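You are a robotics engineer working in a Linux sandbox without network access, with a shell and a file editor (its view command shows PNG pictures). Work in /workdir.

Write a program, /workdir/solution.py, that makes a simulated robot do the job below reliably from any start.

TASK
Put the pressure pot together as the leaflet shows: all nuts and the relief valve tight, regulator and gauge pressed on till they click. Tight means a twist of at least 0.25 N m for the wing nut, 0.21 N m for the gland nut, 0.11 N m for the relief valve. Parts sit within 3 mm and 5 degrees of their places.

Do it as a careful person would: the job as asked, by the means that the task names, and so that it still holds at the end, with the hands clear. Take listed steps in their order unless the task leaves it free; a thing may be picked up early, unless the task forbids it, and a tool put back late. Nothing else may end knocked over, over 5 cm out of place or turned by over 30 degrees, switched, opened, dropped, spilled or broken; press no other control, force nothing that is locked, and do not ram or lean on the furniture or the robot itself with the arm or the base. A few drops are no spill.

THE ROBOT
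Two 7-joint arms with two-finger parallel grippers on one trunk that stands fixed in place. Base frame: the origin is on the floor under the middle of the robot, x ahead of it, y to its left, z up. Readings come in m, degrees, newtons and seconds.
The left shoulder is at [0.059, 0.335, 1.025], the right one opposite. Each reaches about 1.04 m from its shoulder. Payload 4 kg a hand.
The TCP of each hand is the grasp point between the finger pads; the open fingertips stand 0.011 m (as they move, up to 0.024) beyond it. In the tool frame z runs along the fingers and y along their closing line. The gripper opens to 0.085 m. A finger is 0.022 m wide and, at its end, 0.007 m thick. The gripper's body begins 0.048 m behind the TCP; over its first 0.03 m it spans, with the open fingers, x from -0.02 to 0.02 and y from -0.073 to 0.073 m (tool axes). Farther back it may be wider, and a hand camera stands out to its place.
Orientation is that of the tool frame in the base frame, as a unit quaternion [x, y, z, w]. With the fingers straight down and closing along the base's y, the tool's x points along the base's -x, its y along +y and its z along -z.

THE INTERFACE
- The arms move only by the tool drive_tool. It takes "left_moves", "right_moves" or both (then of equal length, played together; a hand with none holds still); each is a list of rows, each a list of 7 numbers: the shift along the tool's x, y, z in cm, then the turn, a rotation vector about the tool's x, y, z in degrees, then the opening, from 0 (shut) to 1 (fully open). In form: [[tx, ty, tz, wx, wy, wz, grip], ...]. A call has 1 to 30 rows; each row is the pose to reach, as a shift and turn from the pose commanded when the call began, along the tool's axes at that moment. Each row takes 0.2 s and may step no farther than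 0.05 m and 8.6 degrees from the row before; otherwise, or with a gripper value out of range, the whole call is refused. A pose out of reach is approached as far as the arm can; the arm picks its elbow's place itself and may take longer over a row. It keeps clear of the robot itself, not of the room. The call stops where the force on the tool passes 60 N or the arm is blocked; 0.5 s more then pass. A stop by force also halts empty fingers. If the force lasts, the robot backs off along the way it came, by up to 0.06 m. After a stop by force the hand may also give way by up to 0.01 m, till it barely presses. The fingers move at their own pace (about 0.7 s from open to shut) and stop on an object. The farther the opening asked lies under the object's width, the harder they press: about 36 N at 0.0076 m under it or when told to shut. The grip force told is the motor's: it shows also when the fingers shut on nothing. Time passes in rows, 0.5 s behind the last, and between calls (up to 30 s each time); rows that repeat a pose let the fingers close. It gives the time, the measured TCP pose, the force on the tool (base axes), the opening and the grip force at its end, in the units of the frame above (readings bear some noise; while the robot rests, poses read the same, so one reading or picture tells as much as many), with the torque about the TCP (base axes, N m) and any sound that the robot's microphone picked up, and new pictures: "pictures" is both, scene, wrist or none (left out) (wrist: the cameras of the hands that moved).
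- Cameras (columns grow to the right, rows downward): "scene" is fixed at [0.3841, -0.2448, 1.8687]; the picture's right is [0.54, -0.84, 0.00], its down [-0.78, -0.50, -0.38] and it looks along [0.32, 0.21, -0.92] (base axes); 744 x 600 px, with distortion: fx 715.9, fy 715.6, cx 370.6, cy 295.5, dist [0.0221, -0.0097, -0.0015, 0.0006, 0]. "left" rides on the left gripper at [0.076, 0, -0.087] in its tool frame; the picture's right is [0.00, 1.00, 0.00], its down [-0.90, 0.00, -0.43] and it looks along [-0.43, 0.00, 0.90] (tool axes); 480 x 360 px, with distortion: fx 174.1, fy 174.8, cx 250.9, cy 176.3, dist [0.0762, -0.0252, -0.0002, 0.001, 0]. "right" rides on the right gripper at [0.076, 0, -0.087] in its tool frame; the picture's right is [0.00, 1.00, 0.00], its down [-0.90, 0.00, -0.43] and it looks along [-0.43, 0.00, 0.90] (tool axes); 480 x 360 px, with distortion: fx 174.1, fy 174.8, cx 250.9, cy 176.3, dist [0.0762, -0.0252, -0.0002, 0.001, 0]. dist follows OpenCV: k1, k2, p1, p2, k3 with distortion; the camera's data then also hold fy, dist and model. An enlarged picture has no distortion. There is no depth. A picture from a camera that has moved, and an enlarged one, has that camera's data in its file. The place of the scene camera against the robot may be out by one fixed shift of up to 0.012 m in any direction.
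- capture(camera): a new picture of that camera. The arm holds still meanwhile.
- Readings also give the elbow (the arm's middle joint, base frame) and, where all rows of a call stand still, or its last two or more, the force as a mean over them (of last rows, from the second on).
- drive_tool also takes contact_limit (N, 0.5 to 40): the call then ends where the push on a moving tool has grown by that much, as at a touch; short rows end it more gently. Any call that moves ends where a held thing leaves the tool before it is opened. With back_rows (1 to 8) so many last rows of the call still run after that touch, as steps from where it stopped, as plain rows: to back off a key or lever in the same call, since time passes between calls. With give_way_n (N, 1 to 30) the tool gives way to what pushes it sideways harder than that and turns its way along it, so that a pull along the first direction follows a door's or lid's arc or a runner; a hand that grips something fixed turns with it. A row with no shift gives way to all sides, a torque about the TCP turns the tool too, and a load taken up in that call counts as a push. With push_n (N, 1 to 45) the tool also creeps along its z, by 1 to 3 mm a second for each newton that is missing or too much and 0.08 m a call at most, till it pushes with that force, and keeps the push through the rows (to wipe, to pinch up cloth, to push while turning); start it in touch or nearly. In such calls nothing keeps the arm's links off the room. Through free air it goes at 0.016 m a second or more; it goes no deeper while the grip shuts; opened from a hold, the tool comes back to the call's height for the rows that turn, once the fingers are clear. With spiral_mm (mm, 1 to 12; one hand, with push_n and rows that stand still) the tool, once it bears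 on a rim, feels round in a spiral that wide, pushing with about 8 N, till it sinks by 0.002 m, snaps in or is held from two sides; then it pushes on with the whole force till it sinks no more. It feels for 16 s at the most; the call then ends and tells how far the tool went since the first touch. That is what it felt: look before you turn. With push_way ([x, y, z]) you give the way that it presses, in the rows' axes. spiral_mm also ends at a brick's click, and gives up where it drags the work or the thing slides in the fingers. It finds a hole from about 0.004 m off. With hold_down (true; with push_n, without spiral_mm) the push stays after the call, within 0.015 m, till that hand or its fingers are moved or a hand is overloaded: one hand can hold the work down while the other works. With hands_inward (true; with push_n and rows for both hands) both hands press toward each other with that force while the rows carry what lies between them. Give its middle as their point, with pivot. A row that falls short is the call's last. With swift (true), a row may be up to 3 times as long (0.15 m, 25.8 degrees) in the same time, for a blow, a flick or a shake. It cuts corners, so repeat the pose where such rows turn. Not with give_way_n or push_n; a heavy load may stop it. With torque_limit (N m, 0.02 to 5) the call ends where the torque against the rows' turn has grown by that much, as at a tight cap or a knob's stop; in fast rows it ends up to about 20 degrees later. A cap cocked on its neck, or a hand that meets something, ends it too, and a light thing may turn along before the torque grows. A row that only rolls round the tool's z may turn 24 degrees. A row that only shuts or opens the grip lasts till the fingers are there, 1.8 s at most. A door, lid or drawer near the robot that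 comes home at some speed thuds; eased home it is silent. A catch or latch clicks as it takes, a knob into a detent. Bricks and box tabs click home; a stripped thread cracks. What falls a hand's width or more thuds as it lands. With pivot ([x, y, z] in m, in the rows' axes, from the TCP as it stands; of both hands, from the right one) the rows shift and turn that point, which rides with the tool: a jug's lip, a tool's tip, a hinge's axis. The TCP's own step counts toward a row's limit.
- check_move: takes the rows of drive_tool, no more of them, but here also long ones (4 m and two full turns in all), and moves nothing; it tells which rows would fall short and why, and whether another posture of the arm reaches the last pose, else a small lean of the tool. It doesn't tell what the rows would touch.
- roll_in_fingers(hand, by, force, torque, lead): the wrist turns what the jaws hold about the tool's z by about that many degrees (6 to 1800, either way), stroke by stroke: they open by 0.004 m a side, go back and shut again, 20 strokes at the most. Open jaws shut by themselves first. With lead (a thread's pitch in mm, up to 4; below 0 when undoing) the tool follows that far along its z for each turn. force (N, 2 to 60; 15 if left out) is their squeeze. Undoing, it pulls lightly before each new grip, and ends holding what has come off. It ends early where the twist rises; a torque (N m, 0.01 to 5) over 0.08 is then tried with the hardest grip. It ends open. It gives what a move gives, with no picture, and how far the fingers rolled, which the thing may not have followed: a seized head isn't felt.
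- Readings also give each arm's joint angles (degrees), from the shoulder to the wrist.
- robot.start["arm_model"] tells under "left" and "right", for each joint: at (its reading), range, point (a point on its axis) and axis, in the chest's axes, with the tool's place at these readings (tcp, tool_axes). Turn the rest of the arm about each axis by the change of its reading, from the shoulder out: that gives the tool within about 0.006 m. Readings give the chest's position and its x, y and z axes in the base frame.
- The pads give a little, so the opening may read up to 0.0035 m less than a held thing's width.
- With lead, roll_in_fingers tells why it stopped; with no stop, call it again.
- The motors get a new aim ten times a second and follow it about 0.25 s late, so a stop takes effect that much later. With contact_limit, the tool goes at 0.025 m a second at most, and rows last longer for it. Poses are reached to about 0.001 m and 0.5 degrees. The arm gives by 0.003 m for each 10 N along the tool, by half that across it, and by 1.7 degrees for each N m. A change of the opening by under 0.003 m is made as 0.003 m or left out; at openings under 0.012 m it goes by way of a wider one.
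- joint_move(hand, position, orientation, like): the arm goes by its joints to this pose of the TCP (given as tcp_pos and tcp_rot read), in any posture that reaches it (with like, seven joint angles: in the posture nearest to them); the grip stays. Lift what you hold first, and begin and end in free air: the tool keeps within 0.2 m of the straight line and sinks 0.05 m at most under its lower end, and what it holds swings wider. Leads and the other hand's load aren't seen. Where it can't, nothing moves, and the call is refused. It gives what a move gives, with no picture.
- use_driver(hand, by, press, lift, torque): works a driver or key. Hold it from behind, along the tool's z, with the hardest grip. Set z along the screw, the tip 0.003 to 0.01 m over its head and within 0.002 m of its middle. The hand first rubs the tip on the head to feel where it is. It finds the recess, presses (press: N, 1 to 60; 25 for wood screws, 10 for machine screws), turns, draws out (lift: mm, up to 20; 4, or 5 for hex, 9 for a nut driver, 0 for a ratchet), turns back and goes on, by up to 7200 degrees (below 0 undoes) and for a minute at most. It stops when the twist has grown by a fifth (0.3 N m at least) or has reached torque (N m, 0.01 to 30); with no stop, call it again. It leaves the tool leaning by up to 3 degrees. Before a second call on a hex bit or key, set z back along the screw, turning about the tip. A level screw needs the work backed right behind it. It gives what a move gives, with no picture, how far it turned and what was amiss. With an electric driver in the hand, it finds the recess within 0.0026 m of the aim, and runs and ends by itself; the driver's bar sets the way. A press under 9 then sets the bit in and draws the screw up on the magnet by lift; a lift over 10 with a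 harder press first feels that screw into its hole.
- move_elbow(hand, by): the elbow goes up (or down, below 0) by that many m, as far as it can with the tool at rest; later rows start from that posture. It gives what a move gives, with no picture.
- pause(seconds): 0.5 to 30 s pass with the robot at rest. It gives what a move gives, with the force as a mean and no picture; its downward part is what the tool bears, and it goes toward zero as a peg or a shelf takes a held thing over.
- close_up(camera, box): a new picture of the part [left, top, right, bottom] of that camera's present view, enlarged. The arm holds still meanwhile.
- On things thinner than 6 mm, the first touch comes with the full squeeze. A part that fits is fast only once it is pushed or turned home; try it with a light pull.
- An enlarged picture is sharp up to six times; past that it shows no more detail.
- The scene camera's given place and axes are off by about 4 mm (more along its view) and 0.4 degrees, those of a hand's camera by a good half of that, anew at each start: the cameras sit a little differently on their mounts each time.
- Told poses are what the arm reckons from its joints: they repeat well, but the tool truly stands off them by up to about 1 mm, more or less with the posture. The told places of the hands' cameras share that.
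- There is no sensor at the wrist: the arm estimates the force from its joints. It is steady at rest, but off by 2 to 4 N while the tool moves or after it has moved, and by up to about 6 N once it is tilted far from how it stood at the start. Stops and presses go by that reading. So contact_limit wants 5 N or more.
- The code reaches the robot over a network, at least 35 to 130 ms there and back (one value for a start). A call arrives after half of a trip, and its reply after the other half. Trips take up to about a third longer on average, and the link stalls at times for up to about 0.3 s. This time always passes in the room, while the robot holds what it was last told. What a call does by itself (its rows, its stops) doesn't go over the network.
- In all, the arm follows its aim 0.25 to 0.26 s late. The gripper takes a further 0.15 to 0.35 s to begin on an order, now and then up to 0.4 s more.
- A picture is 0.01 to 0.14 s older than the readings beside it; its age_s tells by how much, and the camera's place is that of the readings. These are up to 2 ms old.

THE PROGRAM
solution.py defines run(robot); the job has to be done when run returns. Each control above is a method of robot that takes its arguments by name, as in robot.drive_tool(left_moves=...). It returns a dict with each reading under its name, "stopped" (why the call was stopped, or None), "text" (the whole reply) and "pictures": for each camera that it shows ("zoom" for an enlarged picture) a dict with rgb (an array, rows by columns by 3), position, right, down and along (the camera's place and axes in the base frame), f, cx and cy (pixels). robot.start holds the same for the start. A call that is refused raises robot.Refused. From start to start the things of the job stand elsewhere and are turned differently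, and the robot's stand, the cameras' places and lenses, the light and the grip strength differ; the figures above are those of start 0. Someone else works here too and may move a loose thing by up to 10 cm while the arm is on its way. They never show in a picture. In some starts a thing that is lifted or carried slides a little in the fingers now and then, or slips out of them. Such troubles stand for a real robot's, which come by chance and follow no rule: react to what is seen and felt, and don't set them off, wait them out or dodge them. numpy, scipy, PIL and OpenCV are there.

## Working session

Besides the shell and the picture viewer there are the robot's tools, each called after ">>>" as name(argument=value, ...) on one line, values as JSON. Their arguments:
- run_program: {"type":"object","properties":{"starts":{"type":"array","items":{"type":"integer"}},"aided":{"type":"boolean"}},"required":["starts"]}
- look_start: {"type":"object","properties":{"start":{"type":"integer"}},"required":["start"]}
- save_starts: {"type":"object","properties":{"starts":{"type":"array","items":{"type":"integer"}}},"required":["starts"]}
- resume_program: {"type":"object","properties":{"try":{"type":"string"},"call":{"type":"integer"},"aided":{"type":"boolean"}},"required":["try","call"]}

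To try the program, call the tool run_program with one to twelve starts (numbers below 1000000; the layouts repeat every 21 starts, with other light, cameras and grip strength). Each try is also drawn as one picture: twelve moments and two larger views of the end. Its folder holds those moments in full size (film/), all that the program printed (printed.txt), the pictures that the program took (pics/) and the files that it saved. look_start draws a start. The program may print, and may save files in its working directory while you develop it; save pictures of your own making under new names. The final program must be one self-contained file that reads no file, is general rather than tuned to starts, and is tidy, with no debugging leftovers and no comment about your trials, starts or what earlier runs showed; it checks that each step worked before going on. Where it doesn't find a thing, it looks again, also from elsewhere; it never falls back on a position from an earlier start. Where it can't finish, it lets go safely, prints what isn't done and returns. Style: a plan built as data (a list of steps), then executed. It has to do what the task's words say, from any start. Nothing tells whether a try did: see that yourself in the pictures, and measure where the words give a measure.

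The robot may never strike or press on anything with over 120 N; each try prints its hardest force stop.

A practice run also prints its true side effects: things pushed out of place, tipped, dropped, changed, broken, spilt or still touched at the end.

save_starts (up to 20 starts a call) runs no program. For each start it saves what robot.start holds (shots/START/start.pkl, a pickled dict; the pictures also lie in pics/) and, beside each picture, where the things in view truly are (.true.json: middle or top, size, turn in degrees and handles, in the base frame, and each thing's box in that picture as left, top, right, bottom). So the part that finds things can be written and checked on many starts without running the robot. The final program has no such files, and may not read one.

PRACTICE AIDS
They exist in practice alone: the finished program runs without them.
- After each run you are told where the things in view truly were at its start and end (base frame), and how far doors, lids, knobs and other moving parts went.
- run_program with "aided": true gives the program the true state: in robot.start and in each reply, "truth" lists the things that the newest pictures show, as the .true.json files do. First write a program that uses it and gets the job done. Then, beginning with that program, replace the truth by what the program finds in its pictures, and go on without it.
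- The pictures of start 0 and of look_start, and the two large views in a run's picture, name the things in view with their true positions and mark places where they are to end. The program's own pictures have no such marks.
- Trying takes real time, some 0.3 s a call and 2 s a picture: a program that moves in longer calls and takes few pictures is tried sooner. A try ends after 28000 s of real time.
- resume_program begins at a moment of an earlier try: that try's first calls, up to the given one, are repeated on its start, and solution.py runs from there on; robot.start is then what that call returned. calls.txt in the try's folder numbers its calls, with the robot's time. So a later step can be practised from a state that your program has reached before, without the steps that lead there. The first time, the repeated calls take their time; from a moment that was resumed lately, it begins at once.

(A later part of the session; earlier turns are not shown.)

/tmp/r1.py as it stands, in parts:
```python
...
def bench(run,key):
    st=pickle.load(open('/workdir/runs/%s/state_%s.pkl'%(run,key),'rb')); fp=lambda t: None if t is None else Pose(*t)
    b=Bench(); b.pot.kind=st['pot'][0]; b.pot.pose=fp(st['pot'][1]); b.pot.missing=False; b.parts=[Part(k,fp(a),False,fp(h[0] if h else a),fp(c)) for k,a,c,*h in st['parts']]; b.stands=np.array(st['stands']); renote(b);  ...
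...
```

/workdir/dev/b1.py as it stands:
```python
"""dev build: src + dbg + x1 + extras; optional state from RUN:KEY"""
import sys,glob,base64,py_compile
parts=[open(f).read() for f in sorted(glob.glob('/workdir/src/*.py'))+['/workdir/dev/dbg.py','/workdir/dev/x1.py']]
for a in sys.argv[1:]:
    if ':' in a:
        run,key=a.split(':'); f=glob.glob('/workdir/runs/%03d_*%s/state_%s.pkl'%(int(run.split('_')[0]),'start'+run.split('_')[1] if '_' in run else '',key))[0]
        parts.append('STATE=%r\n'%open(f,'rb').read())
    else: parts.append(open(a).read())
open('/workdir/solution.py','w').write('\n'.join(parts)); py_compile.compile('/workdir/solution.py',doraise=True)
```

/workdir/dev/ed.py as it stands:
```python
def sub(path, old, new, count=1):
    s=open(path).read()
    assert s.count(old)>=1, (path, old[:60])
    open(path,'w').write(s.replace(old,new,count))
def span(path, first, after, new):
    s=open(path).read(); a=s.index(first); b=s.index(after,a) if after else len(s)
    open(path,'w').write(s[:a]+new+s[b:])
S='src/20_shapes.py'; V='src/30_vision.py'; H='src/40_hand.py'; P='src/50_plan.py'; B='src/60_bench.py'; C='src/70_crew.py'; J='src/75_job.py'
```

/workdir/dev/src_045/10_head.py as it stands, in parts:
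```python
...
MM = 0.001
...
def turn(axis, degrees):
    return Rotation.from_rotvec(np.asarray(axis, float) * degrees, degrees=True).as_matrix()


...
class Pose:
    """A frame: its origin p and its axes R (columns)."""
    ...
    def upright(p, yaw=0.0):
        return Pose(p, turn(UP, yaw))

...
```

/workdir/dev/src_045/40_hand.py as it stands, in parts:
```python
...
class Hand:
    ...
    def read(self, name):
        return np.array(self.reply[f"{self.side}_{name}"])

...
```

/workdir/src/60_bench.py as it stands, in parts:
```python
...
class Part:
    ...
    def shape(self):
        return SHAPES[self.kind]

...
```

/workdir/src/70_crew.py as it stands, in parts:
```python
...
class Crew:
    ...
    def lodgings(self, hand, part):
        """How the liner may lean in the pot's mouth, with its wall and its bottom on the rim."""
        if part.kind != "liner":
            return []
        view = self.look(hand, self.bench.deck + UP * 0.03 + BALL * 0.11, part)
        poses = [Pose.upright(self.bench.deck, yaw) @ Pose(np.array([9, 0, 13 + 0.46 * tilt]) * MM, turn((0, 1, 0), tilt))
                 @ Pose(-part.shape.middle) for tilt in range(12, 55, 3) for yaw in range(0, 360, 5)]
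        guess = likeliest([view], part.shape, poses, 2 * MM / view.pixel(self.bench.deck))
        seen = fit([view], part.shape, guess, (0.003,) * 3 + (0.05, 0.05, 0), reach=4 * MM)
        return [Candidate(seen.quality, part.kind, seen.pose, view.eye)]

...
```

```bash
cd /workdir && cat dev/dbg.py dev/x1.py dev/full.py; cat src/60_bench*
```

```text
# ---- development logging
import pickle, time, builtins, traceback
np.set_printoptions(suppress=True, precision=4, linewidth=220)
LOG = open('log.txt', 'w')
def log(*a): builtins.print(*a, file=LOG, flush=True)
def print(*a): log('!!', *a); builtins.print(*a)
def ps(p): return '(%.1f %.1f %.1f) yaw %.1f tilt %.1f' % (*(p.p*1000), p.yaw, p.tilt)
SPY = [None]
class Spy:
    def __init__(s, robot):
        s.r = robot; s.start = robot.start; s.Refused = robot.Refused; s.n = 0; s.limit = 1e9; s.truth = {}; s.note(robot.start); SPY[0] = s; s.fresh = {}
        if 'left' not in (robot.start.get('pictures') or {}) or 'right' not in robot.start['pictures']:
            s.start = dict(s.pause(seconds=0.5)); s.start['pictures'] = {c: s.capture(camera=c)['pictures'][c] for c in ('left', 'right', 'scene')}
    def note(s, r):
        seen = {}
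        for t in r.get('truth', []) or []: seen.setdefault(t['name'], []).append(t)
        if r.get('pictures'): s.fresh = seen
        s.truth.update(seen)
    def __getattr__(s, name):
        def f(**k):
            if s.n > s.limit and name == 'close_up': raise TimeoutError('too many calls')
            r = getattr(s.r, name)(**k); s.n += 1; s.note(r); s.last = list(r['pictures'].values())[0] if r.get('pictures') else None
            h = k.get('hand') or ('left' if 'left_moves' in k else 'right' if 'right_moves' in k else None)
            if h:
                R = Rotation.from_quat(r[h+'_tcp_rot']).as_matrix(); sw, yw = swing_and_twist(R)
                opts = ' '.join('%s=%.3g' % (a[:3], b) for a, b in k.items() if not a.endswith('_moves') and a != 'hand' and b and not isinstance(b, list))
                extra = ' | '.join(l for l in r['text'].split('\n') if not l.startswith(('t:', 'left_', 'right_', 'chest', 'right joints allow', 'left joints allow')))
                extra = re.sub(r'stopped in row (\d+) \(\w+ hand\): the (force|torque) (on the tool changed|grew).*?(\||$)', r'STOP-\2 row \1 ', extra)
                log('  #%d t%.0f %s %s %s' % (s.n, r['t'], h[0], name if name != 'drive_tool' else 'n%d' % len(k[h+'_moves']), opts), '(%.1f %.1f %.1f)' % tuple(np.array(r[h+'_tcp_pos'])*1000), 'yaw%.1f ln%.1f' % (yw, np.degrees(np.linalg.norm(sw))),
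                    'F %.0f %.0f %.0f' % tuple(r[h+'_contact_force']), 'Mz %.2f' % r[h+'_moment'][2], 'gap%.1f/%.0f' % (r[h+'_finger_gap']*1000, r[h+'_grasp_force']), 'q%.0f,%.0f,%.0f,%.0f' % tuple(np.array(r[h+'_joint angles'])[[0,1,3,6]]), extra)
            return r
        return f
TN={'pot':'pressure pot','closed pot':'pressure pot','liner':'pot liner','gasket':'lid gasket','lid':'pot lid','tube':'pick-up tube','washer':'clamp washer','wing nut':'wing nut','gland nut':'gland nut','valve':'relief valve','regulator':'air regulator','gauge':'air gauge'}
def tpose(name, t):
    p=np.array(t['centre']); p[2]=t['foot_top_z'][0]; yaw=t['yaw']+90
    if name=='regulator': p-=toward(yaw+90)*0.0065
    return Pose.upright(p,yaw)
def versus(name, pose):
    ts = SPY[0].fresh.get(TN.get(name), [])
    if not ts: return ''
    t = min(ts, key=lambda t: flat(np.array(t['centre']) - pose.p)); q = tpose(name, t)
    return 'TRUE%+.1f%+.1f%+.1f y%+.0f t%.0f' % (*((q.p - pose.p) * 1000), wrap(q.yaw - pose.yaw, SHAPES[name].period) * (SHAPES[name].marks is not None), t['tilt'])
_fit = fit; NFIT = [0]; QUIET = [0]
def fit(views, shape, pose, *a, **k):
    r = _fit(views, shape, pose, *a, **k)
    if QUIET[0]: return r
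    name = [n for n, s in (*SHAPES.items(), *FALLEN.items()) if s is shape]; name = name[0] if name else '?'
    import sys; who = sys._getframe(1).f_code.co_name
    if who == 'check_pot' and name == '?': return r
    if who == 'pot_follows':
        L = sys._getframe(1).f_locals
        if 'seen' not in L or (abs(wrap(L['before'].yaw - L['seen'].pose.yaw)) < 1.5 and r.quality > 0.5): return r
        log('  follows q%.2f/%.2f turn %.1f' % (L['seen'].quality, r.quality, wrap(L['before'].yaw - L['seen'].pose.yaw)), 'd%+.1f%+.1f' % tuple((L['seen'].pose.p - L['before'].p)[:2] * 1000), versus(name, L['seen'].pose))
        return r
    if who == '<genexpr>': TRIES.append((views, shape, pose, r)); return r
    NFIT[0] += 1; show(views, shape, pose, r, who, name); return r
TRIES = []
def flush(who):
    if TRIES:
        views, shape, pose, r = max(TRIES, key=lambda t: t[3].quality); pose = TRIES[0][2]
        log('  tries', ' '.join('%.2f' % t[3].quality for t in TRIES)); NFIT[0] += 1; TRIES.clear()
        show(views, shape, pose, r, who, [n for n, s in SHAPES.items() if s is shape][0])
def show(views, shape, pose, r, who, name):
    log('  fit%d %s %s' % (NFIT[0], who, name), ps(r.pose), 'q%.2f' % r.quality, 'd%+.1f%+.1f%+.1f' % tuple((r.pose.p - pose.p) * 1000), versus(name, r.pose))
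    for i, view in enumerate(views[-1:]):
        im = np.ascontiguousarray(view.rgb[..., ::-1]); e = seen_edges(view, shape, r.pose)
        for u in view.project(r.pose(e[:, :3])): cv2.circle(im, tuple(int(round(c * 16)) for c in np.clip(u, -999, 9999)), 8, (255, 0, 255), -1, cv2.LINE_AA, 4)
        cv2.putText(im, '%d %s %s q%.2f' % (NFIT[0], who, name, r.quality), (4, 16), 0, 0.5, (0, 255, 255), 1)
        cv2.imwrite('fit%03d_%d.jpg' % (NFIT[0], i), im, [cv2.IMWRITE_JPEG_QUALITY, 88])
_scan = scan
def scan(*a, **k):
    r = _scan(*a, **k)
    if not QUIET[0]: log('  scan %.2f' % r[0][0])
    return r
_cand = Crew.candidates
def candidates(*a):
    QUIET[0] = 1
    try: return _cand(*a)
    finally: QUIET[0] = 0
Crew.candidates = candidates
def true_line(kind, pose):
    ts = SPY[0].truth.get(TN[kind], []); m = pose(SHAPES[kind].middle)
    if not ts: return ''
    t = min(ts, key=lambda t: flat(np.array(t['centre']) - m))
    return 'TRUE%+.1f%+.1f%+.1f t%.0f' % (*((np.array(t['centre']) - m) * 1000), t['tilt'])
_assign = Crew.assign
def assign(self, found):
    parts = self.missing; first = not any(p.home for p in parts)
    if not first: log('  cands', *['%s %.2f%s (%.0f %.0f %.0f) t%.0f;' % (f.kind, f.score, 'x' * int(self.explained(f)), *(f.middle * 1000), f.pose.tilt) for f in sorted(found, key=lambda f: -f.score)[:4]])
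    _assign(self, found); SPY[0].fresh = SPY[0].truth
    for kind in {p.kind: 0 for p in parts} if first else ():
        mine = [p.pose for p in parts if p.kind == kind and not p.missing]
        c = sorted([f for f in found if f.kind == kind], key=lambda f: -f.score)
        log('  assign', kind, *['%.2f %s' % (max([f.score for f in c if flat(f.pose.p - p.p) < 0.012] or [0]), versus(kind, p) or ps(p)) for p in mine], '| next', ['%.2f (%.0f %.0f)' % (f.score, *(f.pose.p[:2]*1000)) for f in c if all(flat(f.pose.p - p.p) > 0.012 for p in mine)][:1])
Crew.assign = assign
_make_out = make_out
def make_out(views, part):
    QUIET[0] = 1
    try: r = _make_out(views, part)
    finally: QUIET[0] = 0
    NFIT[0] += 1; log('  made out', part.kind, 'q%.2f' % r.quality, ps(r.pose), true_line(part.kind, r.pose)); show(views[:1], FALLEN[part.kind], r.pose, r, 'make_out', part.kind)
    return r
def traced(cls, name):
    f = getattr(cls, name)
    def g(self, *a, **k):
        if name not in ('check_load','check_pot','sight_seated'): log('>', name, *[getattr(getattr(x, 'step', x), 'kind', None) or getattr(x, 'side', '') for x in a])
        try: return f(self, *a, **k)
        finally: flush(name)
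    setattr(cls, name, g)
for n in 'check_load check_pot sight_seated run_round carry search calibrate draw_pot pick line_up inspect recover screw_on press_on put_back tighten grip_again push_on_top examine pick_fallen'.split():
    if hasattr(Job, n): traced(Job, n)
JOB = []
_look = Hand.look; LOOKS = open('looks.pkl', 'wb')
def look(self, points, others, past_load=True):
    v = _look(self, points, others, past_load); spy = SPY[0]
    import sys; f = sys._getframe(1); who = []
    while f and len(who) < 6: who.append(f.f_code.co_name); f = f.f_back
    pickle.dump(dict(n=spy.n, side=self.side, tool=(self.pose.p, self.pose.R), told=(v.told.p, v.told.R), mount=self.mount, gap=self.gap, who=who, truth=spy.fresh, pot=JOB and JOB[0].pot.pose and (JOB[0].pot.pose.p, JOB[0].pot.pose.R), aim=(self.aim.p, self.aim.R),
                     load=self.load and (self.load.part.kind, self.load.pose.p, self.load.pose.R), pic={k: x for k, x in spy.last.items() if k != 'rgb'},
                     jpg=cv2.imencode('.jpg', v.rgb[..., ::-1], [cv2.IMWRITE_JPEG_QUALITY, 97])[1].tobytes()), LOOKS); LOOKS.flush()
    return v
Hand.look = look

def tp(p): return None if p is None else (p.p.tolist(),p.R.tolist())
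def fp(t): return None if t is None else Pose(*t)
def save_state(job,key,**extra):
    b=job.bench
    st=dict(pot=(b.pot.kind,tp(b.pot.pose)),parts=[(p.kind,tp(p.pose),tp(p.seat),tp(p.home)) for p in b.parts],stands=b.stands.tolist(),boards=b.boards.tolist(),
            hands=[((h.mount.tolist(),tp(h.camera)),h.opening,tp(h.aim),h.landings,h.load and (b.parts.index(h.load.part),tp(h.load.pose),h.load.gap,h.load.quality)) for h in job.hands.values()],extra=extra)
    pickle.dump(st,open('state_%s.pkl'%key,'wb'),2); log('=== state',key,'after call',SPY[0].n)
def load_state(job):
    st=pickle.loads(STATE); b=job.bench; b.pot.kind=st['pot'][0]; b.pot.pose=fp(st['pot'][1]); b.pot.missing=False; b.parts=[Part(k,fp(a),False,fp(h[0] if h else a),fp(c)) for k,a,c,*h in st['parts']]; b.stands=np.array(st['stands']); renote(b)
    for h,(m,o,a,l,ld) in zip(job.hands.values(),st['hands']): h.mount,h.camera,h.opening,h.aim,h.landings,h.load=*((np.array(m[0]),fp(m[1])) if len(m)==2 else (np.array(m),CAMERA)),o,fp(a),l,ld and Load(b.parts[ld[0]],fp(ld[1]),ld[2],ld[-1])
    return st['extra']
def tlog(*names):
    for n in names: log('   TRUE',n,[(t['centre'],t['yaw'],t['tilt'],t['foot_top_z']) for t in SPY[0].truth.get(TN[n],[])])

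def renote(b):
    poses=[p.pose for p in b.parts]
    for p in b.parts: p.pose=p.home
    b.note_homes()
    for p,q in zip(b.parts,poses): p.pose=q

def run(robot):
    robot=Spy(robot); job=Job(robot); JOB.append(job); first=0
    try:
        if 'STATE' in globals(): first=load_state(job)['next']
        else: job.prepare(); save_state(job,0,next=0)
        for i,step in list(enumerate(PLAN))[first:globals().get('LAST',99)]:
            if i in globals().get('SKIP',()): continue
            job.do(step); save_state(job,i+1,next=i+1)
        log('ALL DONE')
    except Exception:
        log('FAILED',traceback.format_exc()); builtins.print('FAILED')
    job.clear_hands()

# ---------------------------------------------------------------- what stands on the bench

FRONT = 0.495                                        # the bench's edge
LEVELS = {"pot": (0,), "closed pot": (0,), "liner": (0,), "lid": (0,), "gasket": (12, 0), "washer": (16, 8, 0)}
ON_BOARD = (8, 0)                                    # mm over the bench at which the parts can rest
DECKS = {"pot": 102, "closed pot": LID_SEAT + 6}     # and on the pot
ANY_TILT = (22, 45, 68, 90)                          # degrees at which they can lean or lie
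TILTS = {"liner": (90,), "gasket": (7, 15, 25), "lid": (7, 15, 25), "washer": (20, 40), "wing nut": (25, 90, 126),
         "tube": (60, 88), "gland nut": (*ANY_TILT, 180), "gauge": (*ANY_TILT, 180)}
STEADY = {"wing nut": 24, "gland nut": 15}           # degrees of tilt from which they drop back upright
UPRIGHT = 6                                          # degrees of tilt that don't count


@dataclass(eq=False)
class Part:
    kind: str
    pose: Pose = None            # where it was last seen
    missing: bool = True         # whether it has to be looked for
    home: Pose = None            # where it stood at first
    seat: Pose = None            # where it sits in the pot's frame, once it is fitted

    @property
    def shape(self):
        return SHAPES[self.kind]

    @property
    def big(self):
        return self.shape.radius > 0.05

    @property
    def levels(self):
        return BENCH + np.array(LEVELS.get(self.kind, ON_BOARD)) * MM

    @property
    def tilts(self):
        return TILTS.get(self.kind, ANY_TILT)

    @property
    def grip(self):
        return ACROSS_WINGS if self.kind == "wing nut" and abs(self.pose.R[2, 0]) > 0.6 else GRIPS[self.kind]

    @property
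    def waist(self):
        return self.pose(UP * self.grip.waist * MM)

    @property
    def leeway(self):
        """How far off a first glimpse of it may be."""
        return 0.045 if self.kind == "tube" else 0.018

    def resting(self, spot, R):
        """Its pose at rest over a spot, with these axes."""
        return Pose(spot - [*(R @ self.shape.middle)[:2], outline(self.shape, Pose(R=R))[:, 2].min()], R)

    def fallen(self, spot, tilts):
        """The poses in which it may lean or lie over a spot."""
        poses = []
        for tilt in tilts:
            tilted = self.resting(np.zeros(3), turn((0, 1, 0), tilt))
            girth = 2 * np.pi * self.shape.extent * np.sin(np.radians(tilt))
            count = 1 if tilt % 180 == 0 else 8 + int(girth / (4 * MM))
            poses += [Pose.upright(spot, yaw) @ tilted for yaw in np.arange(count) * 360 / count]
        return poses


def cylinders(shape, pose):
    """Upright cylinders (x, y, r, z0, z1) that hold a part at that pose."""
    pieces = [(x, y, r, a, b) for x, y, r, z0, z1 in shape.solids
              for cuts in [np.linspace(z0, z1, 2 + int((z1 - z0) * flat(pose.R[:, 2]) / r))]
              for a, b in zip(cuts, cuts[1:])]
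    x, y, r, z0, z1 = np.transpose(pieces)
    low, high = pose(np.column_stack([x, y, z0])), pose(np.column_stack([x, y, z1]))
    rim = r * flat(pose.R[:, 2])
    return np.column_stack([(low + high)[:, :2] / 2, r + np.hypot(*(high - low)[:, :2].T) / 2,
                            np.minimum(low[:, 2], high[:, 2]) - rim, np.maximum(low[:, 2], high[:, 2]) + rim])


def clearance(points, obstacles):
    """The least distance from these points to upright cylinders; below 0 inside."""
    middle = points.mean(0)
    near = np.hypot(*(obstacles[:, :2] - middle[:2]).T) - obstacles[:, 2] < np.ptp(points[:, :2], axis=0).max() + 0.03
    if not near.any():
        return 0.03
    x, y, r, z0, z1 = obstacles[near].T[:, :, None]
    side = np.hypot(points[:, 0] - x, points[:, 1] - y) - r
    ends = np.maximum(z0 - points[:, 2], points[:, 2] - z1)
    return float(min(0.03, np.where((side > 0) & (ends > 0), np.hypot(side, ends), np.maximum(side, ends)).min()))


def rim_of(middle, along, length, width):
    """The rim of a low board, as upright cylinders."""
    corners = Pose.upright(middle, heading(along))(CORNERS * [length / 2 - 0.01, width / 2 - 0.01, 0])
    return [[x, y, 0.01, 0, BENCH + 0.007] for a, b in zip(corners[[0, 1, 3, 2]], corners[[1, 3, 2, 0]])
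            for x, y, _ in np.linspace(a, b, int(flat(a - b) / 0.01))]


def grasp_on(grip, yaw, lean, side=1, aside=0):
    """The tool's pose in the frame of a part that it grips."""
    R = tool_axes(yaw, lean)
    depth = 7.0 if lean else 2.0                     # of the pad's point that comes to lie on the part's axis
< truncated lines 258-305 >
... np.array([[*tube[:2], 0.035, 0, BENCH + 0.045], *bars])
        self.boards = np.array([[*part.home.p[:2], part.shape.radius + 0.035, 0, BENCH + 0.022]
                                for part in self.parts if part.levels[0] > BENCH])
        self.rims = np.array(rim_of(middle, along, 0.2, 0.11)
                             + rim_of(tube + unit(gauge - tube) * 0.12, gauge - tube, 0.29, 0.07))

    @property
    def deck(self):
        """The middle of the pot's top."""
        return self.pot.pose.at_height(BENCH + DECKS[self.pot.kind] * MM).p

    def on_pot(self, part):
        """Whether a loose part lies on the pot or in it."""
        return part.pose.p[2] > BENCH + 0.08 or flat(part.pose.p - self.pot.pose.p) < 0.03

    def place_of(self, part):
        return self.pot.pose @ part.seat if part.seat else part.pose

    def solids(self, *but, sure=False):
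        """All things but these, as upright cylinders; if `sure`, only those whose place is known."""
        things = [part for part in [self.pot] + self.parts if part not in but and self.place_of(part)
                  and not (sure and (self.pot if part.seat else part).missing)]
        return np.vstack([np.zeros((0, 5))] + [cylinders(part.shape, self.place_of(part)) for part in things])

    def obstacles(self, but=None):
        """Everything but one part, as cylinders that reach down to the bench."""
        return np.vstack([self.stands, self.solids(but)]) * [1, 1, 1, 0, 1]

    def cover(self, *but):
        """A test for what all things but these hide."""
        solids = self.solids(*but, sure=True)
        return lambda points, eye: behind(solids, points + 2.5 * MM * unit(eye - points), eye, 0.5 * MM)

    def viewer(self, part):
        """A test for the share of a part that shows to the camera of a tool."""
        hidden = self.cover(part)
        points = self.place_of(part)(AROUND * part.shape.radius + part.shape.middle)
        return lambda tool: 1 - hidden(points, (tool @ CAMERA).p).mean()

    def vantages(self, side, part, tool, overhead):
        """That pose of a tool at several rolls, those first that show the part best, if asked from `overhead`."""
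        shows = self.viewer(part)
        tools = [tool] + [tool.spun(roll) for roll in (45, -45, 90, -90, 135, -135, 180)]
        if overhead:
            tools = [tool.shifted((self.place_of(part).p - (tool @ CAMERA).p) * [1, 1, 0]) for tool in tools]
            tools = [tool.at_height(max(tool.p[2], self.safe_height(tool, tool))) for tool in tools]
        return sorted(tools, key=lambda tool: -min(shows(tool), 0.9)
                      * (min(spin_left(side, tool), reach_left(side, tool)) > 0))

    def free_spots(self, side):
        """Places on the bare bench that this hand reaches, the best first."""
        taken = np.vstack([self.obstacles(), self.boards])

        def worth(spot):
            room = (np.hypot(*(taken[:, :2] - spot[:2]).T) - taken[:, 2] - 0.5 * (taken[:, 4] - BENCH)).min()
            reach = reach_left(side, Pose(spot + UP * 0.22, POINTING_DOWN))
            return min(room, 0.07, 5 * reach) - 0.03 * flat(spot - self.pot.pose.p)
        spots = [np.array([x, y, BENCH])
                 for x in np.arange(FRONT + 0.06, 0.8, 0.015) for y in np.arange(-0.5, 0.5, 0.02)]
        return sorted(spots, key=worth, reverse=True)[:25]

    def room_round(self, points, but):
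        """How far these points keep from the other things on their way down."""
        things, rims = (clearance(points, solids[solids[:, 4] > points[:, 2].min() + 0.5 * MM])
                        for solids in (self.obstacles(but), self.rims))
        return min(things, max(rims, rims / 10))

    def room_for(self, tool, gap, but):
        return self.room_round(tool(hand_points(gap)), but)

    def safe_height(self, start, goal, load=None):
        """The TCP's height at which the hand and its load clear all things between two poses."""
        below, around = 0.03, 0.105
        if load:
            shape = load.part.shape
            below = max(below, *(end.p[2] - cylinders(shape, end @ load.pose)[:, 3].min() for end in (start, goal)))
            around = max(around, *(flat(end.R @ load.pose.p) + shape.radius + 0.02 for end in (start, goal)))
        things = self.obstacles(load and load.part)
        way = start.p[:2] + np.linspace(0, 1, 20)[:, None] * (goal.p - start.p)[:2]
        near = np.linalg.norm(way[:, None] - things[:, :2], axis=2).min(0) < things[:, 2] + around
        return max([BENCH + 0.045, *things[near, 4]]) + below + (0.03 if load and load.part.big else 0.018)

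    def relief(self, but, margin):
        """The height of all things but one, grown by a margin all round, as a function of points."""
        def cell(points):
            return np.clip(np.rint((points[..., :2] + (0, 1)) / 0.004), 0, 499).astype(int)
        heights = np.full((500, 500), BENCH, np.float32)
        for thing in sorted(np.vstack([self.obstacles(but), self.boards]), key=lambda thing: thing[4]):
            cv2.circle(heights, cell(thing)[::-1].tolist(), int((thing[2] + margin) / 0.004) + 1, float(thing[4]), -1)
        return lambda points: heights[tuple(cell(points).T)] + margin

    def way_in(self, hand, goal):
        """Where, beside the pot and well away from the bench's edge, a hand can bring its load
        while keeping it low; None if that isn't lower than `goal`."""
        load, pot = hand.load, self.pot.pose.p
        relief = self.relief(load.part, 0.022 if load.part.big else 0.012)
        body = np.vstack([hand_points(round(load.gap, 3))[::2], outline(load.part.shape, load.pose)])
        way, options = np.sign(hand.aim(load.pose.p)[1] - pot[1]), [(goal.p[2], None)]
        for azimuth, distance in product((40, 55, 70, 90), (0.125, 0.15, 0.175)):
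            spot = pot + toward(way * azimuth) * (distance + load.part.shape.radius)
            via = goal.shifted(spot - goal(load.pose.p)).at_height(goal.p[2])
            if min(reach_left(hand.side, via), spin_left(hand.side, via)) > 0 and spot[0] < 0.76:
                passing = (tool.at_height(0)(body)
                           for tool in [hand.aim] + hand.path(via.at_height(hand.aim.p[2]), 0.02))
                z = max(hand.aim.p[2], *((relief(points) - points[:, 2]).max() for points in passing))
                options.append((z + 0.1 * distance + 0.3 * max(FRONT + 0.19 - spot[0], 0), via.at_height(z)))
        return min(options, key=lambda option: option[0])[1]

    def spot_margin(self, spot, wanted):
        """How well the pot would stand there: in reach of upright hands, and clear of the other things."""
        pot = Pose(spot, self.pot.pose.R)
        way = self.pot.pose.p + np.linspace(0, 1, 9)[:, None] * (spot - self.pot.pose.p)
        margins = [spot[0] - FRONT - 0.06]
        for step, part in zip(PLAN, self.parts):
            if not part.seat and part.pose and not self.on_pot(part):
                room = part.shape.radius + (0.095 if part.shape.height > 0.08 else 0.07)
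                room = max(room, 0.118 if step.thread or part is wanted else 0.1) + 0.03 * flat(part.pose.R[:, 2])
                now, *passing = np.hypot(*(way - part.waist)[:, :2].T)
                margins += [passing[-1] - room, min(passing) - min(room, now - 0.02)]
            if not part.seat and part.pose and (step.thread or part is wanted):
                over, seat = (Pose(p, POINTING_DOWN)
                              for p in (part.pose.p + UP * 0.15, pot(np.array([*step.at[:2], step.mouth + 50]) * MM)))
                fetches = min(max(reach_left(side, over) for side in SHOULDERS), 0)
                reach = max(reach_left(side, seat) for side in SHOULDERS if reach_left(side, over) >= fetches)
                margins.append(reach + (0 if step.thread else 0.05))
        return min(margins)

    def best_spot(self, wanted=None):
        """The place for the pot that leaves most to spare, above all round a `wanted` part."""
        spots = [np.array([x, y, BENCH])
                 for x in np.arange(FRONT + 0.06, 0.66, 0.005) for y in np.arange(-0.12, 0.12, 0.004)]
        return max(spots,
                   key=lambda spot: min(self.spot_margin(spot, wanted), 0.02) - 0.05 * abs(spot[1]) + 0.01 * spot[0])

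    def ease(self, side, load, goal, over=0.006):
        """How well a hand can hold its load at that pose, to take it up or to set it down."""
        tool = goal @ load.pose.inverse()
        margin = min(reach_left(side, tool.shifted(UP * 0.08)), spin_left(side, tool) * MM, headroom(tool, over), 0.006)
        if margin > -5 * MM:
            margin = min(margin, self.room_for(tool.shifted(UP * 2.5 * MM), round(load.gap + 0.012, 3), load.part))
        return margin - 1e-5 * abs(spin(side, tool) - 180)

    def best_rest(self, side, load, now):
        """Where to set down a load now at that pose: upright if the hand can, else with its top toward the arm."""
        part, spots, axes = load.part, self.free_spots(side), righted(load, now)
        if Pose(R=axes).tilt <= STEADY.get(part.kind, 0) + 1:
            spot = part.home.p if part.big or part.kind == "tube" else spots[0]
            goals = (part.resting(spot, turn(UP, yaw) @ axes) for yaw in range(0, 360, 15))
            return max(goals, key=lambda goal: self.ease(side, load, goal))

        def worth(lying):
            R = tool_axes(heading(lying.R[:, 2]), -48)
            anew = Pose(lying(UP * GRIPS[part.kind].waist * MM) - R[:, 2] * 0.02, R)
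            return min(self.ease(side, load, lying), self.room_for(anew, 0.05, part) - 4 * MM, 2 * MM)
        return max((part.resting(spot, turn(UP, bearing(side, spot) + yaw - heading(axes[:, 2])) @ axes)
                    for spot in spots for yaw in (180, 150, 210, 120, 240, 100, 260)), key=worth)

    def best_rescue(self, step, part, failed):
        """The room left by the best way to take up a part that leans or lies, that hand, and its pose on the part.
        It prefers a way in which the part can then be stood up, and shuns the tool axes that `failed`."""
        grip, options = part.grip, []
        floor, downhill = outline(part.shape, part.pose)[:, 2].min(), heading(-part.pose.R[2])
        yaws = grip.yaws if part.shape.period < 360 else downhill + np.arange(0, 360, 10)
        tips, depth = tip_length(grip.width * MM), min(grip.waist + 1.5, 9) * MM
        fingers = hand_points((grip.width + 2 * grip.room) * MM)
        for yaw, lean, wall in product(yaws, range(-175, 181, 5), (1, -1) if grip.wall else (1,)):
            R = part.pose.R @ tool_axes(yaw, lean)
            slant, slope = degrees_between(R[:, 2], -UP), abs(R[2, 1])
            for aside in (0, 6, -6) if slant < 56 and slope < 0.55 else ():
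                tool = Pose(part.waist + R @ [aside * MM, wall * grip.wall * MM, depth - tips], R)
                rise = max(floor - 0.5 * MM - tool(fingers)[:, 2].min(), 0)
                if depth + rise * R[2, 2] > 1.5 * MM and abs(aside * MM + rise * R[2, 0]) < 8 * MM:
                    load = Load(part, tool.shifted(UP * rise).inverse() @ part.pose, grip.width * MM)
                    left = Pose(R=righted(load, part.pose)).tilt
                    cost = 0.5 * (slant + abs(lean)) + 100 * slope + 3 * (rise / MM + abs(aside)) \
                        + 0.3 * left + 60 * (left > 30)
                    options += [(cost + shunned(tool, failed) + 60 * flat(tool.p - SHOULDERS[side]), side, load)
                                for side in SHOULDERS]
        best = (-1.0, None, None)
        for _, side, load in sorted(options, key=lambda option: option[0]):
            margin = self.ease(side, load, part.pose, 0.016)
            if margin > best[0] + 0.5 * MM:
                best = margin, side, load.pose.inverse()
            if margin > 2 * MM:
                break
        return best

    def best_seat(self, step, side, load):
        """The pose at its seat (in the pot's frame) that suits the hand best, and the room that leaves."""
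        grip, thread, options = GRIPS[step.kind], step.thread, []
        half = thread.stroke / 2 if thread else 0
        gap = (thread.swing if thread else grip.width + 7) * MM
        for yaw in (0,) if step.keyed else range(0, 360, 15):
            seat = Pose.upright(np.array(step.at) * MM, yaw)
            tool = self.pot.pose @ seat @ load.pose.inverse()
            high = tool.shifted(UP * (step.mouth - step.at[2] + 30) * MM)
            margin = min(reach_left(side, high), (spin_left(side, tool) - half) * MM, headroom(tool))
            if margin > 0:
                low = tool.shifted(UP * (0 if thread else step.short) * MM)
                margin = min(margin, *(self.room_for(low.turned(turn(UP, a)), gap, load.part)
                                       for a in np.linspace(-half, half, 1 + int(half / 15))))
            options.append((min(margin, 0.006) - 1e-5 * abs(spin(side, tool) - 180), margin,
                            seat.turned(turn(UP, half))))
        return max(options, key=lambda option: option[0])[1:]

    def best_grasp(self, step, part, failed):
        """The room left by the best way to take and fit a part, that hand, and its pose on the part.
        It shuns the tool axes that `failed`."""
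        grip, shows, options = GRIPS[step.kind], self.viewer(part), []
        leans = sorted({sign * lean for lean in grip.leans for sign in (1, -1)})
        yaws, walls = grip.yaws or range(0, 360, 15), (1, -1) if grip.wall else (1,)
        for side, yaw, lean, wall, aside in product(SHOULDERS, yaws, leans, walls, grip.asides):
            load = Load(part, grasp_on(grip, yaw, lean, wall, aside).inverse(), grip.width * MM)
            tool = part.pose @ load.pose.inverse()
            high = tool.at_height(self.safe_height(tool.at_height(0).shifted(self.pot.pose.p - tool.p), tool, load))
            reach = min(reach_left(side, high), reach_left(side, tool))
            if reach > 0.002 and spin_left(side, tool) > 0:
                cost = abs(lean) + 0.3 * max(lean, 0) + 0.03 * abs(spin(side, tool) - 180) - 100 * min(reach, 0.02) \
                    + 60 * flat(part.pose.p - SHOULDERS[side]) - 25 * shows(tool) \
                    + shunned(tool, failed) + 5 * abs(aside)
                options.append((cost, side, load))
        best = (-1.0, None, None)
        for _, side, load in sorted(options, key=lambda option: option[0]):
            grasp = load.pose.inverse()
            tool = (part.pose @ grasp).shifted(UP * max(2 - grip.tips, 0) * MM)
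            margin = self.room_for(tool, (grip.width + 2 * grip.room) * MM, part)
            if margin > best[0]:
                margin = min(margin, self.best_seat(step, side, load)[0])
            if margin > best[0] + 0.5 * MM:
                best = margin, side, grasp
            if margin > (0.5 if step.thread else 4) * MM:
                break
        top = outline(part.shape, part.pose.shifted(UP * 0.05))
        return min(best[0], self.room_round(top, part)), *best[1:]
```

```bash
cd /workdir && python3 - <<'E'
exec(open('dev/ed.py').read())
sub(C,'''        poses = [Pose.upright(self.bench.deck, yaw) @ Pose(np.array([9, 0, 13 + 0.46 * tilt]) * MM, turn((0, 1, 0), tilt))
                 @ Pose(-part.shape.middle) for tilt in range(12, 55, 3) for yaw in range(0, 360, 5)]
''','''        leaning = [Pose(np.array([9, 0, 13 + 0.46 * tilt]) * MM, turn((0, 1, 0), tilt)) @ Pose(-part.shape.middle)
                   for tilt in range(12, 55, 3)]
        poses = [Pose.upright(self.bench.deck, yaw) @ pose for pose in leaning for yaw in range(0, 360, 5)]
''')
E
awk 'length>120 {print FILENAME": "FNR": "length}' src/*
printf 'P_ASIDE=1; P_DROP=1; LAST=1\n' > /tmp/p1.py
python3 dev/b1.py /tmp/p1.py dev/slip2.py
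```

```text
(no output)
```

>>> run_program(starts=[204,206,208,210,211,205], aided=true)

```text
start 204: the program ran to its end; ended at 980 s after 786 calls; force stops 0; side effects: none; picture: runs/049_start204/film.png
truly, at the start (base frame, m): pressure pot middle [0.68, -0.006, 0.803], turned -96.0 degrees; pot liner middle [0.746, -0.206, 0.787], turned -100.0 degrees; lid gasket middle [0.757, -0.421, 0.754], turned -120.0 degrees; pot lid middle [0.753, 0.296, 0.757], turned -83.0 degrees; pick-up tube middle [0.583, 0.384, 0.824], turned -96.0 degrees; clamp washer middle [0.54, -0.199, 0.758], turned -85.0 degrees; clamp washer middle [0.545, -0.264, 0.758], turned -85.0 degrees; clamp washer middle [0.55, -0.329, 0.758], turned -85.0 degrees; wing nut middle [0.595, -0.195, 0.758], turned -85.0 degrees; wing nut middle [0.6, -0.259, 0.758], turned -85.0 degrees; wing nut middle [0.605, -0.324, 0.758], turned -85.0 degrees; gland nut middle [0.576, 0.321, 0.756], turned -96.0 degrees; relief valve middle [0.571, 0.27, 0.766], turned -96.0 degrees; air regulator middle [0.565, 0.221, 0.777], turned -96.0 degrees; air gauge middle [0.558, 0.155, 0.766], turned -96.0 degrees; nut board middle [0.573, -0.262, 0.748], turned -85.0 degrees
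truly, at the end (base frame, m): pressure pot middle [0.576, -0.002, 0.803], turned -95.0 degrees; pot liner middle [0.708, -0.175, 0.787], turned -15.0 degrees; lid gasket middle [0.757, -0.421, 0.754], turned -120.0 degrees; pot lid middle [0.753, 0.296, 0.757], turned -83.0 degrees; pick-up tube middle [0.583, 0.384, 0.824], turned -96.0 degrees; clamp washer middle [0.54, -0.199, 0.758], turned -85.0 degrees; clamp washer middle [0.545, -0.264, 0.758], turned -85.0 degrees; clamp washer middle [0.55, -0.329, 0.758], turned -85.0 degrees; wing nut middle [0.595, -0.195, 0.758], turned -85.0 degrees; wing nut middle [0.6, -0.259, 0.758], turned -85.0 degrees; wing nut middle [0.605, -0.324, 0.758], turned -85.0 degrees; gland nut middle [0.576, 0.321, 0.756], turned -96.0 degrees; relief valve middle [0.571, 0.27, 0.766], turned -96.0 degrees; air regulator middle [0.565, 0.221, 0.777], turned -96.0 degrees; air gauge middle [0.558, 0.155, 0.766], turned -96.0 degrees; fittings block middle [0.57, 0.265, 0.762], turned -96.0 degrees
trouble: the liner slipped out of the fingers
trouble: the fingers didn't close on the liner
trouble: the fingers didn't close on the liner
trouble: the liner doesn't go on
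trouble: the liner doesn't go on
trouble: the liner doesn't go on
trouble: the liner doesn't go on
trouble: the liner doesn't go on
trouble: the liner doesn't go on
trouble: the liner doesn't go on
trouble: the liner doesn't go on
trouble: the liner doesn't go on
FAILED

start 206: the program ran to its end; ended at 769 s after 644 calls; force stops 0; side effects: none; picture: runs/049_start206/film.png
truly, at the start (base frame, m): pressure pot middle [0.764, 0.017, 0.803], turned -93.0 degrees; pot liner middle [0.869, -0.199, 0.787], turned -75.0 degrees; lid gasket middle [0.748, -0.393, 0.754], turned -87.0 degrees; pot lid middle [0.764, 0.289, 0.757], turned -104.0 degrees; pick-up tube middle [0.584, 0.376, 0.824], turned -90.0 degrees; clamp washer middle [0.543, -0.2, 0.758], turned -83.0 degrees; clamp washer middle [0.551, -0.264, 0.758], turned -83.0 degrees; clamp washer middle [0.56, -0.329, 0.758], turned -83.0 degrees; wing nut middle [0.598, -0.193, 0.758], turned -83.0 degrees; wing nut middle [0.606, -0.257, 0.758], turned -83.0 degrees; wing nut middle [0.614, -0.322, 0.758], turned -83.0 degrees; gland nut middle [0.583, 0.313, 0.756], turned -90.0 degrees; relief valve middle [0.583, 0.261, 0.766], turned -90.0 degrees; air regulator middle [0.583, 0.213, 0.777], turned -90.0 degrees; air gauge middle [0.583, 0.146, 0.766], turned -90.0 degrees; fittings block middle [0.583, 0.256, 0.762], turned -90.0 degrees
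truly, at the end (base frame, m): pressure pot middle [0.57, -0.003, 0.803], turned -99.0 degrees; pot liner middle [0.569, -0.003, 0.792], turned -116.0 degrees; lid gasket middle [0.748, -0.393, 0.754], turned -87.0 degrees; pot lid middle [0.764, 0.289, 0.757], turned -104.0 degrees; pick-up tube middle [0.584, 0.376, 0.824], turned -90.0 degrees; clamp washer middle [0.543, -0.2, 0.758], turned -83.0 degrees; clamp washer middle [0.551, -0.264, 0.758], turned -83.0 degrees; clamp washer middle [0.56, -0.329, 0.758], turned -83.0 degrees; wing nut middle [0.598, -0.193, 0.758], turned -83.0 degrees; wing nut middle [0.606, -0.257, 0.758], turned -83.0 degrees; wing nut middle [0.614, -0.322, 0.758], turned -83.0 degrees; gland nut middle [0.583, 0.313, 0.756], turned -90.0 degrees; relief valve middle [0.583, 0.261, 0.766], turned -90.0 degrees; air regulator middle [0.583, 0.213, 0.777], turned -90.0 degrees; air gauge middle [0.583, 0.146, 0.766], turned -90.0 degrees; fittings block middle [0.583, 0.256, 0.762], turned -90.0 degrees
trouble: the liner isn't where it was
trouble: the liner slipped out of the fingers
trouble: the liner doesn't go on
trouble: the liner doesn't go on
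trouble: the liner doesn't go on
trouble: the liner doesn't go on
trouble: the liner doesn't go on
trouble: the liner doesn't go on
trouble: the liner doesn't go on
trouble: the liner slipped out of the fingers

start 208: the program ran to its end; ended at 361 s after 192 calls; force stops 0; side effects: none; picture: runs/049_start208/film.png
truly, at the start (base frame, m): pressure pot middle [0.763, -0.016, 0.803], turned -101.0 degrees; pot liner middle [0.765, -0.219, 0.787], turned -87.0 degrees; lid gasket middle [0.806, -0.386, 0.754], turned -86.0 degrees; pot lid middle [0.757, 0.216, 0.757], turned -93.0 degrees; pick-up tube middle [0.604, 0.43, 0.824], turned -95.0 degrees; clamp washer middle [0.587, -0.193, 0.758], turned -88.0 degrees; clamp washer middle [0.59, -0.258, 0.758], turned -88.0 degrees; clamp washer middle [0.592, -0.323, 0.758], turned -88.0 degrees; wing nut middle [0.642, -0.191, 0.758], turned -88.0 degrees; wing nut middle [0.645, -0.256, 0.758], turned -88.0 degrees; wing nut middle [0.647, -0.321, 0.758], turned -88.0 degrees; gland nut middle [0.599, 0.367, 0.756], turned -95.0 degrees; relief valve middle [0.595, 0.315, 0.766], turned -95.0 degrees; air regulator middle [0.591, 0.267, 0.777], turned -95.0 degrees; air gauge middle [0.586, 0.201, 0.766], turned -95.0 degrees; fittings block middle [0.595, 0.31, 0.762], turned -95.0 degrees
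truly, at the end (base frame, m): pressure pot middle [0.576, -0.001, 0.803], turned -100.0 degrees; pot liner middle [0.576, -0.001, 0.792], turned 16.0 degrees; lid gasket middle [0.806, -0.386, 0.754], turned -86.0 degrees; pot lid middle [0.757, 0.216, 0.757], turned -93.0 degrees; pick-up tube middle [0.604, 0.43, 0.824], turned -95.0 degrees; clamp washer middle [0.587, -0.193, 0.758], turned -88.0 degrees; clamp washer middle [0.59, -0.258, 0.758], turned -88.0 degrees; clamp washer middle [0.592, -0.323, 0.758], turned -88.0 degrees; wing nut middle [0.642, -0.191, 0.758], turned -88.0 degrees; wing nut middle [0.645, -0.256, 0.758], turned -88.0 degrees; wing nut middle [0.647, -0.321, 0.758], turned -88.0 degrees; gland nut middle [0.599, 0.367, 0.756], turned -95.0 degrees; relief valve middle [0.595, 0.315, 0.766], turned -95.0 degrees; air regulator middle [0.591, 0.267, 0.777], turned -95.0 degrees; air gauge middle [0.586, 0.201, 0.766], turned -95.0 degrees; fittings block middle [0.595, 0.31, 0.762], turned -95.0 degrees
trouble: the liner slipped out of the fingers

start 210: the program ran to its end; ended at 411 s after 210 calls; force stops 0; side effects: none; picture: runs/049_start210/film.png
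truly, at the start (base frame, m): pressure pot middle [0.706, -0.014, 0.803], turned -100.0 degrees; pot liner middle [0.755, -0.214, 0.787], turned -103.0 degrees; lid gasket middle [0.812, -0.411, 0.754], turned -69.0 degrees; pot lid middle [0.787, 0.264, 0.757], turned -114.0 degrees; pick-up tube middle [0.569, 0.38, 0.824], turned -90.0 degrees; clamp washer middle [0.554, -0.224, 0.758], turned -83.0 degrees; clamp washer middle [0.561, -0.289, 0.758], turned -83.0 degrees; clamp washer middle [0.568, -0.354, 0.758], turned -83.0 degrees; wing nut middle [0.608, -0.218, 0.758], turned -83.0 degrees; wing nut middle [0.616, -0.283, 0.758], turned -83.0 degrees; wing nut middle [0.623, -0.347, 0.758], turned -83.0 degrees; gland nut middle [0.569, 0.317, 0.756], turned -90.0 degrees; relief valve middle [0.569, 0.265, 0.766], turned -90.0 degrees; air regulator middle [0.568, 0.217, 0.777], turned -90.0 degrees; air gauge middle [0.568, 0.15, 0.766], turned -90.0 degrees; nut board middle [0.589, -0.286, 0.748], turned -83.0 degrees
truly, at the end (base frame, m): pressure pot middle [0.581, -0.002, 0.803], turned -100.0 degrees; pot liner middle [0.58, -0.001, 0.792], turned -120.0 degrees; lid gasket middle [0.812, -0.411, 0.754], turned -69.0 degrees; pot lid middle [0.787, 0.264, 0.757], turned -114.0 degrees; pick-up tube middle [0.569, 0.38, 0.824], turned -90.0 degrees; clamp washer middle [0.554, -0.224, 0.758], turned -83.0 degrees; clamp washer middle [0.561, -0.289, 0.758], turned -83.0 degrees; clamp washer middle [0.568, -0.354, 0.758], turned -83.0 degrees; wing nut middle [0.608, -0.218, 0.758], turned -83.0 degrees; wing nut middle [0.616, -0.283, 0.758], turned -83.0 degrees; wing nut middle [0.623, -0.347, 0.758], turned -83.0 degrees; gland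 nut middle [0.569, 0.317, 0.756], turned -90.0 degrees; relief valve middle [0.569, 0.265, 0.766], turned -90.0 degrees; air regulator middle [0.568, 0.217, 0.777], turned -90.0 degrees; air gauge middle [0.568, 0.15, 0.766], turned -90.0 degrees; fittings block middle [0.569, 0.26, 0.762], turned -90.0 degrees
trouble: the liner slipped out of the fingers
trouble: the liner isn't where it was

start 211: the program ran to its end; ended at 896 s after 802 calls; force stops 0; side effects: none; picture: runs/049_start211/film.png
truly, at the start (base frame, m): pressure pot middle [0.672, -0.01, 0.803], turned -75.0 degrees; pot liner middle [0.815, -0.222, 0.787], turned -91.0 degrees; lid gasket middle [0.789, -0.395, 0.754], turned -97.0 degrees; pot lid middle [0.779, 0.258, 0.757], turned -88.0 degrees; pick-up tube middle [0.626, 0.429, 0.824], turned -94.0 degrees; clamp washer middle [0.557, -0.217, 0.758], turned -80.0 degrees; clamp washer middle [0.569, -0.281, 0.758], turned -80.0 degrees; clamp washer middle [0.581, -0.345, 0.758], turned -80.0 degrees; wing nut middle [0.612, -0.207, 0.758], turned -80.0 degrees; wing nut middle [0.623, -0.271, 0.758], turned -80.0 degrees; wing nut middle [0.635, -0.335, 0.758], turned -80.0 degrees; gland nut middle [0.622, 0.366, 0.756], turned -94.0 degrees; relief valve middle [0.618, 0.314, 0.766], turned -94.0 degrees; air regulator middle [0.615, 0.266, 0.777], turned -94.0 degrees; air gauge middle [0.611, 0.199, 0.766], turned -94.0 degrees; nut board middle [0.597, -0.276, 0.748], turned -80.0 degrees
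truly, at the end (base frame, m): pressure pot middle [0.576, -0.021, 0.803], turned -76.0 degrees; pot liner middle [0.789, -0.206, 0.787], turned -110.0 degrees; lid gasket middle [0.789, -0.395, 0.754], turned -97.0 degrees; pot lid middle [0.779, 0.258, 0.757], turned -88.0 degrees; pick-up tube middle [0.626, 0.429, 0.824], turned -94.0 degrees; clamp washer middle [0.557, -0.217, 0.758], turned -80.0 degrees; clamp washer middle [0.569, -0.281, 0.758], turned -80.0 degrees; clamp washer middle [0.581, -0.345, 0.758], turned -80.0 degrees; wing nut middle [0.612, -0.207, 0.758], turned -80.0 degrees; wing nut middle [0.623, -0.271, 0.758], turned -80.0 degrees; wing nut middle [0.635, -0.335, 0.758], turned -80.0 degrees; gland nut middle [0.622, 0.366, 0.756], turned -94.0 degrees; relief valve middle [0.618, 0.314, 0.766], turned -94.0 degrees; air regulator middle [0.615, 0.266, 0.777], turned -94.0 degrees; air gauge middle [0.611, 0.199, 0.766], turned -94.0 degrees; fittings block middle [0.618, 0.309, 0.762], turned -94.0 degrees
trouble: the liner slipped out of the fingers
trouble: the fingers didn't close on the liner
trouble: the liner doesn't go on
trouble: the liner doesn't go on
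trouble: the liner doesn't go on
trouble: the liner doesn't go on
trouble: the liner doesn't go on
trouble: the liner doesn't go on
trouble: the liner doesn't go on
trouble: the liner doesn't go on
trouble: the liner doesn't go on
trouble: the liner doesn't go on
FAILED

start 205: the program ran to its end; ended at 363 s after 196 calls; force stops 0; side effects: none; picture: runs/049_start205/film.png
truly, at the start (base frame, m): pressure pot middle [0.714, -0.023, 0.803], turned -95.0 degrees; pot liner middle [0.743, -0.218, 0.787], turned -87.0 degrees; lid gasket middle [0.758, -0.423, 0.754], turned -73.0 degrees; pot lid middle [0.799, 0.267, 0.757], turned -91.0 degrees; pick-up tube middle [0.57, 0.37, 0.824], turned -81.0 degrees; clamp washer middle [0.559, -0.184, 0.758], turned -96.0 degrees; clamp washer middle [0.552, -0.249, 0.758], turned -96.0 degrees; clamp washer middle [0.545, -0.314, 0.758], turned -96.0 degrees; wing nut middle [0.614, -0.19, 0.758], turned -96.0 degrees; wing nut middle [0.606, -0.255, 0.758], turned -96.0 degrees; wing nut middle [0.599, -0.32, 0.758], turned -96.0 degrees; gland nut middle [0.581, 0.308, 0.756], turned -81.0 degrees; relief valve middle [0.589, 0.257, 0.766], turned -81.0 degrees; air regulator middle [0.597, 0.209, 0.777], turned -81.0 degrees; air gauge middle [0.607, 0.143, 0.766], turned -81.0 degrees; fittings block middle [0.59, 0.252, 0.762], turned -81.0 degrees
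truly, at the end (base frame, m): pressure pot middle [0.572, -0.002, 0.803], turned -96.0 degrees; pot liner middle [0.572, -0.003, 0.792], turned -37.0 degrees; lid gasket middle [0.758, -0.423, 0.754], turned -73.0 degrees; pot lid middle [0.799, 0.267, 0.757], turned -91.0 degrees; pick-up tube middle [0.57, 0.37, 0.824], turned -81.0 degrees; clamp washer middle [0.559, -0.184, 0.758], turned -96.0 degrees; clamp washer middle [0.552, -0.249, 0.758], turned -96.0 degrees; clamp washer middle [0.545, -0.314, 0.758], turned -96.0 degrees; wing nut middle [0.614, -0.19, 0.758], turned -96.0 degrees; wing nut middle [0.606, -0.255, 0.758], turned -96.0 degrees; wing nut middle [0.599, -0.32, 0.758], turned -96.0 degrees; gland nut middle [0.581, 0.308, 0.756], turned -81.0 degrees; relief valve middle [0.589, 0.257, 0.766], turned -81.0 degrees; air regulator middle [0.597, 0.209, 0.777], turned -81.0 degrees; air gauge middle [0.607, 0.143, 0.766], turned -81.0 degrees; fittings block middle [0.59, 0.252, 0.762], turned -81.0 degrees
trouble: the liner slipped out of the fingers
```

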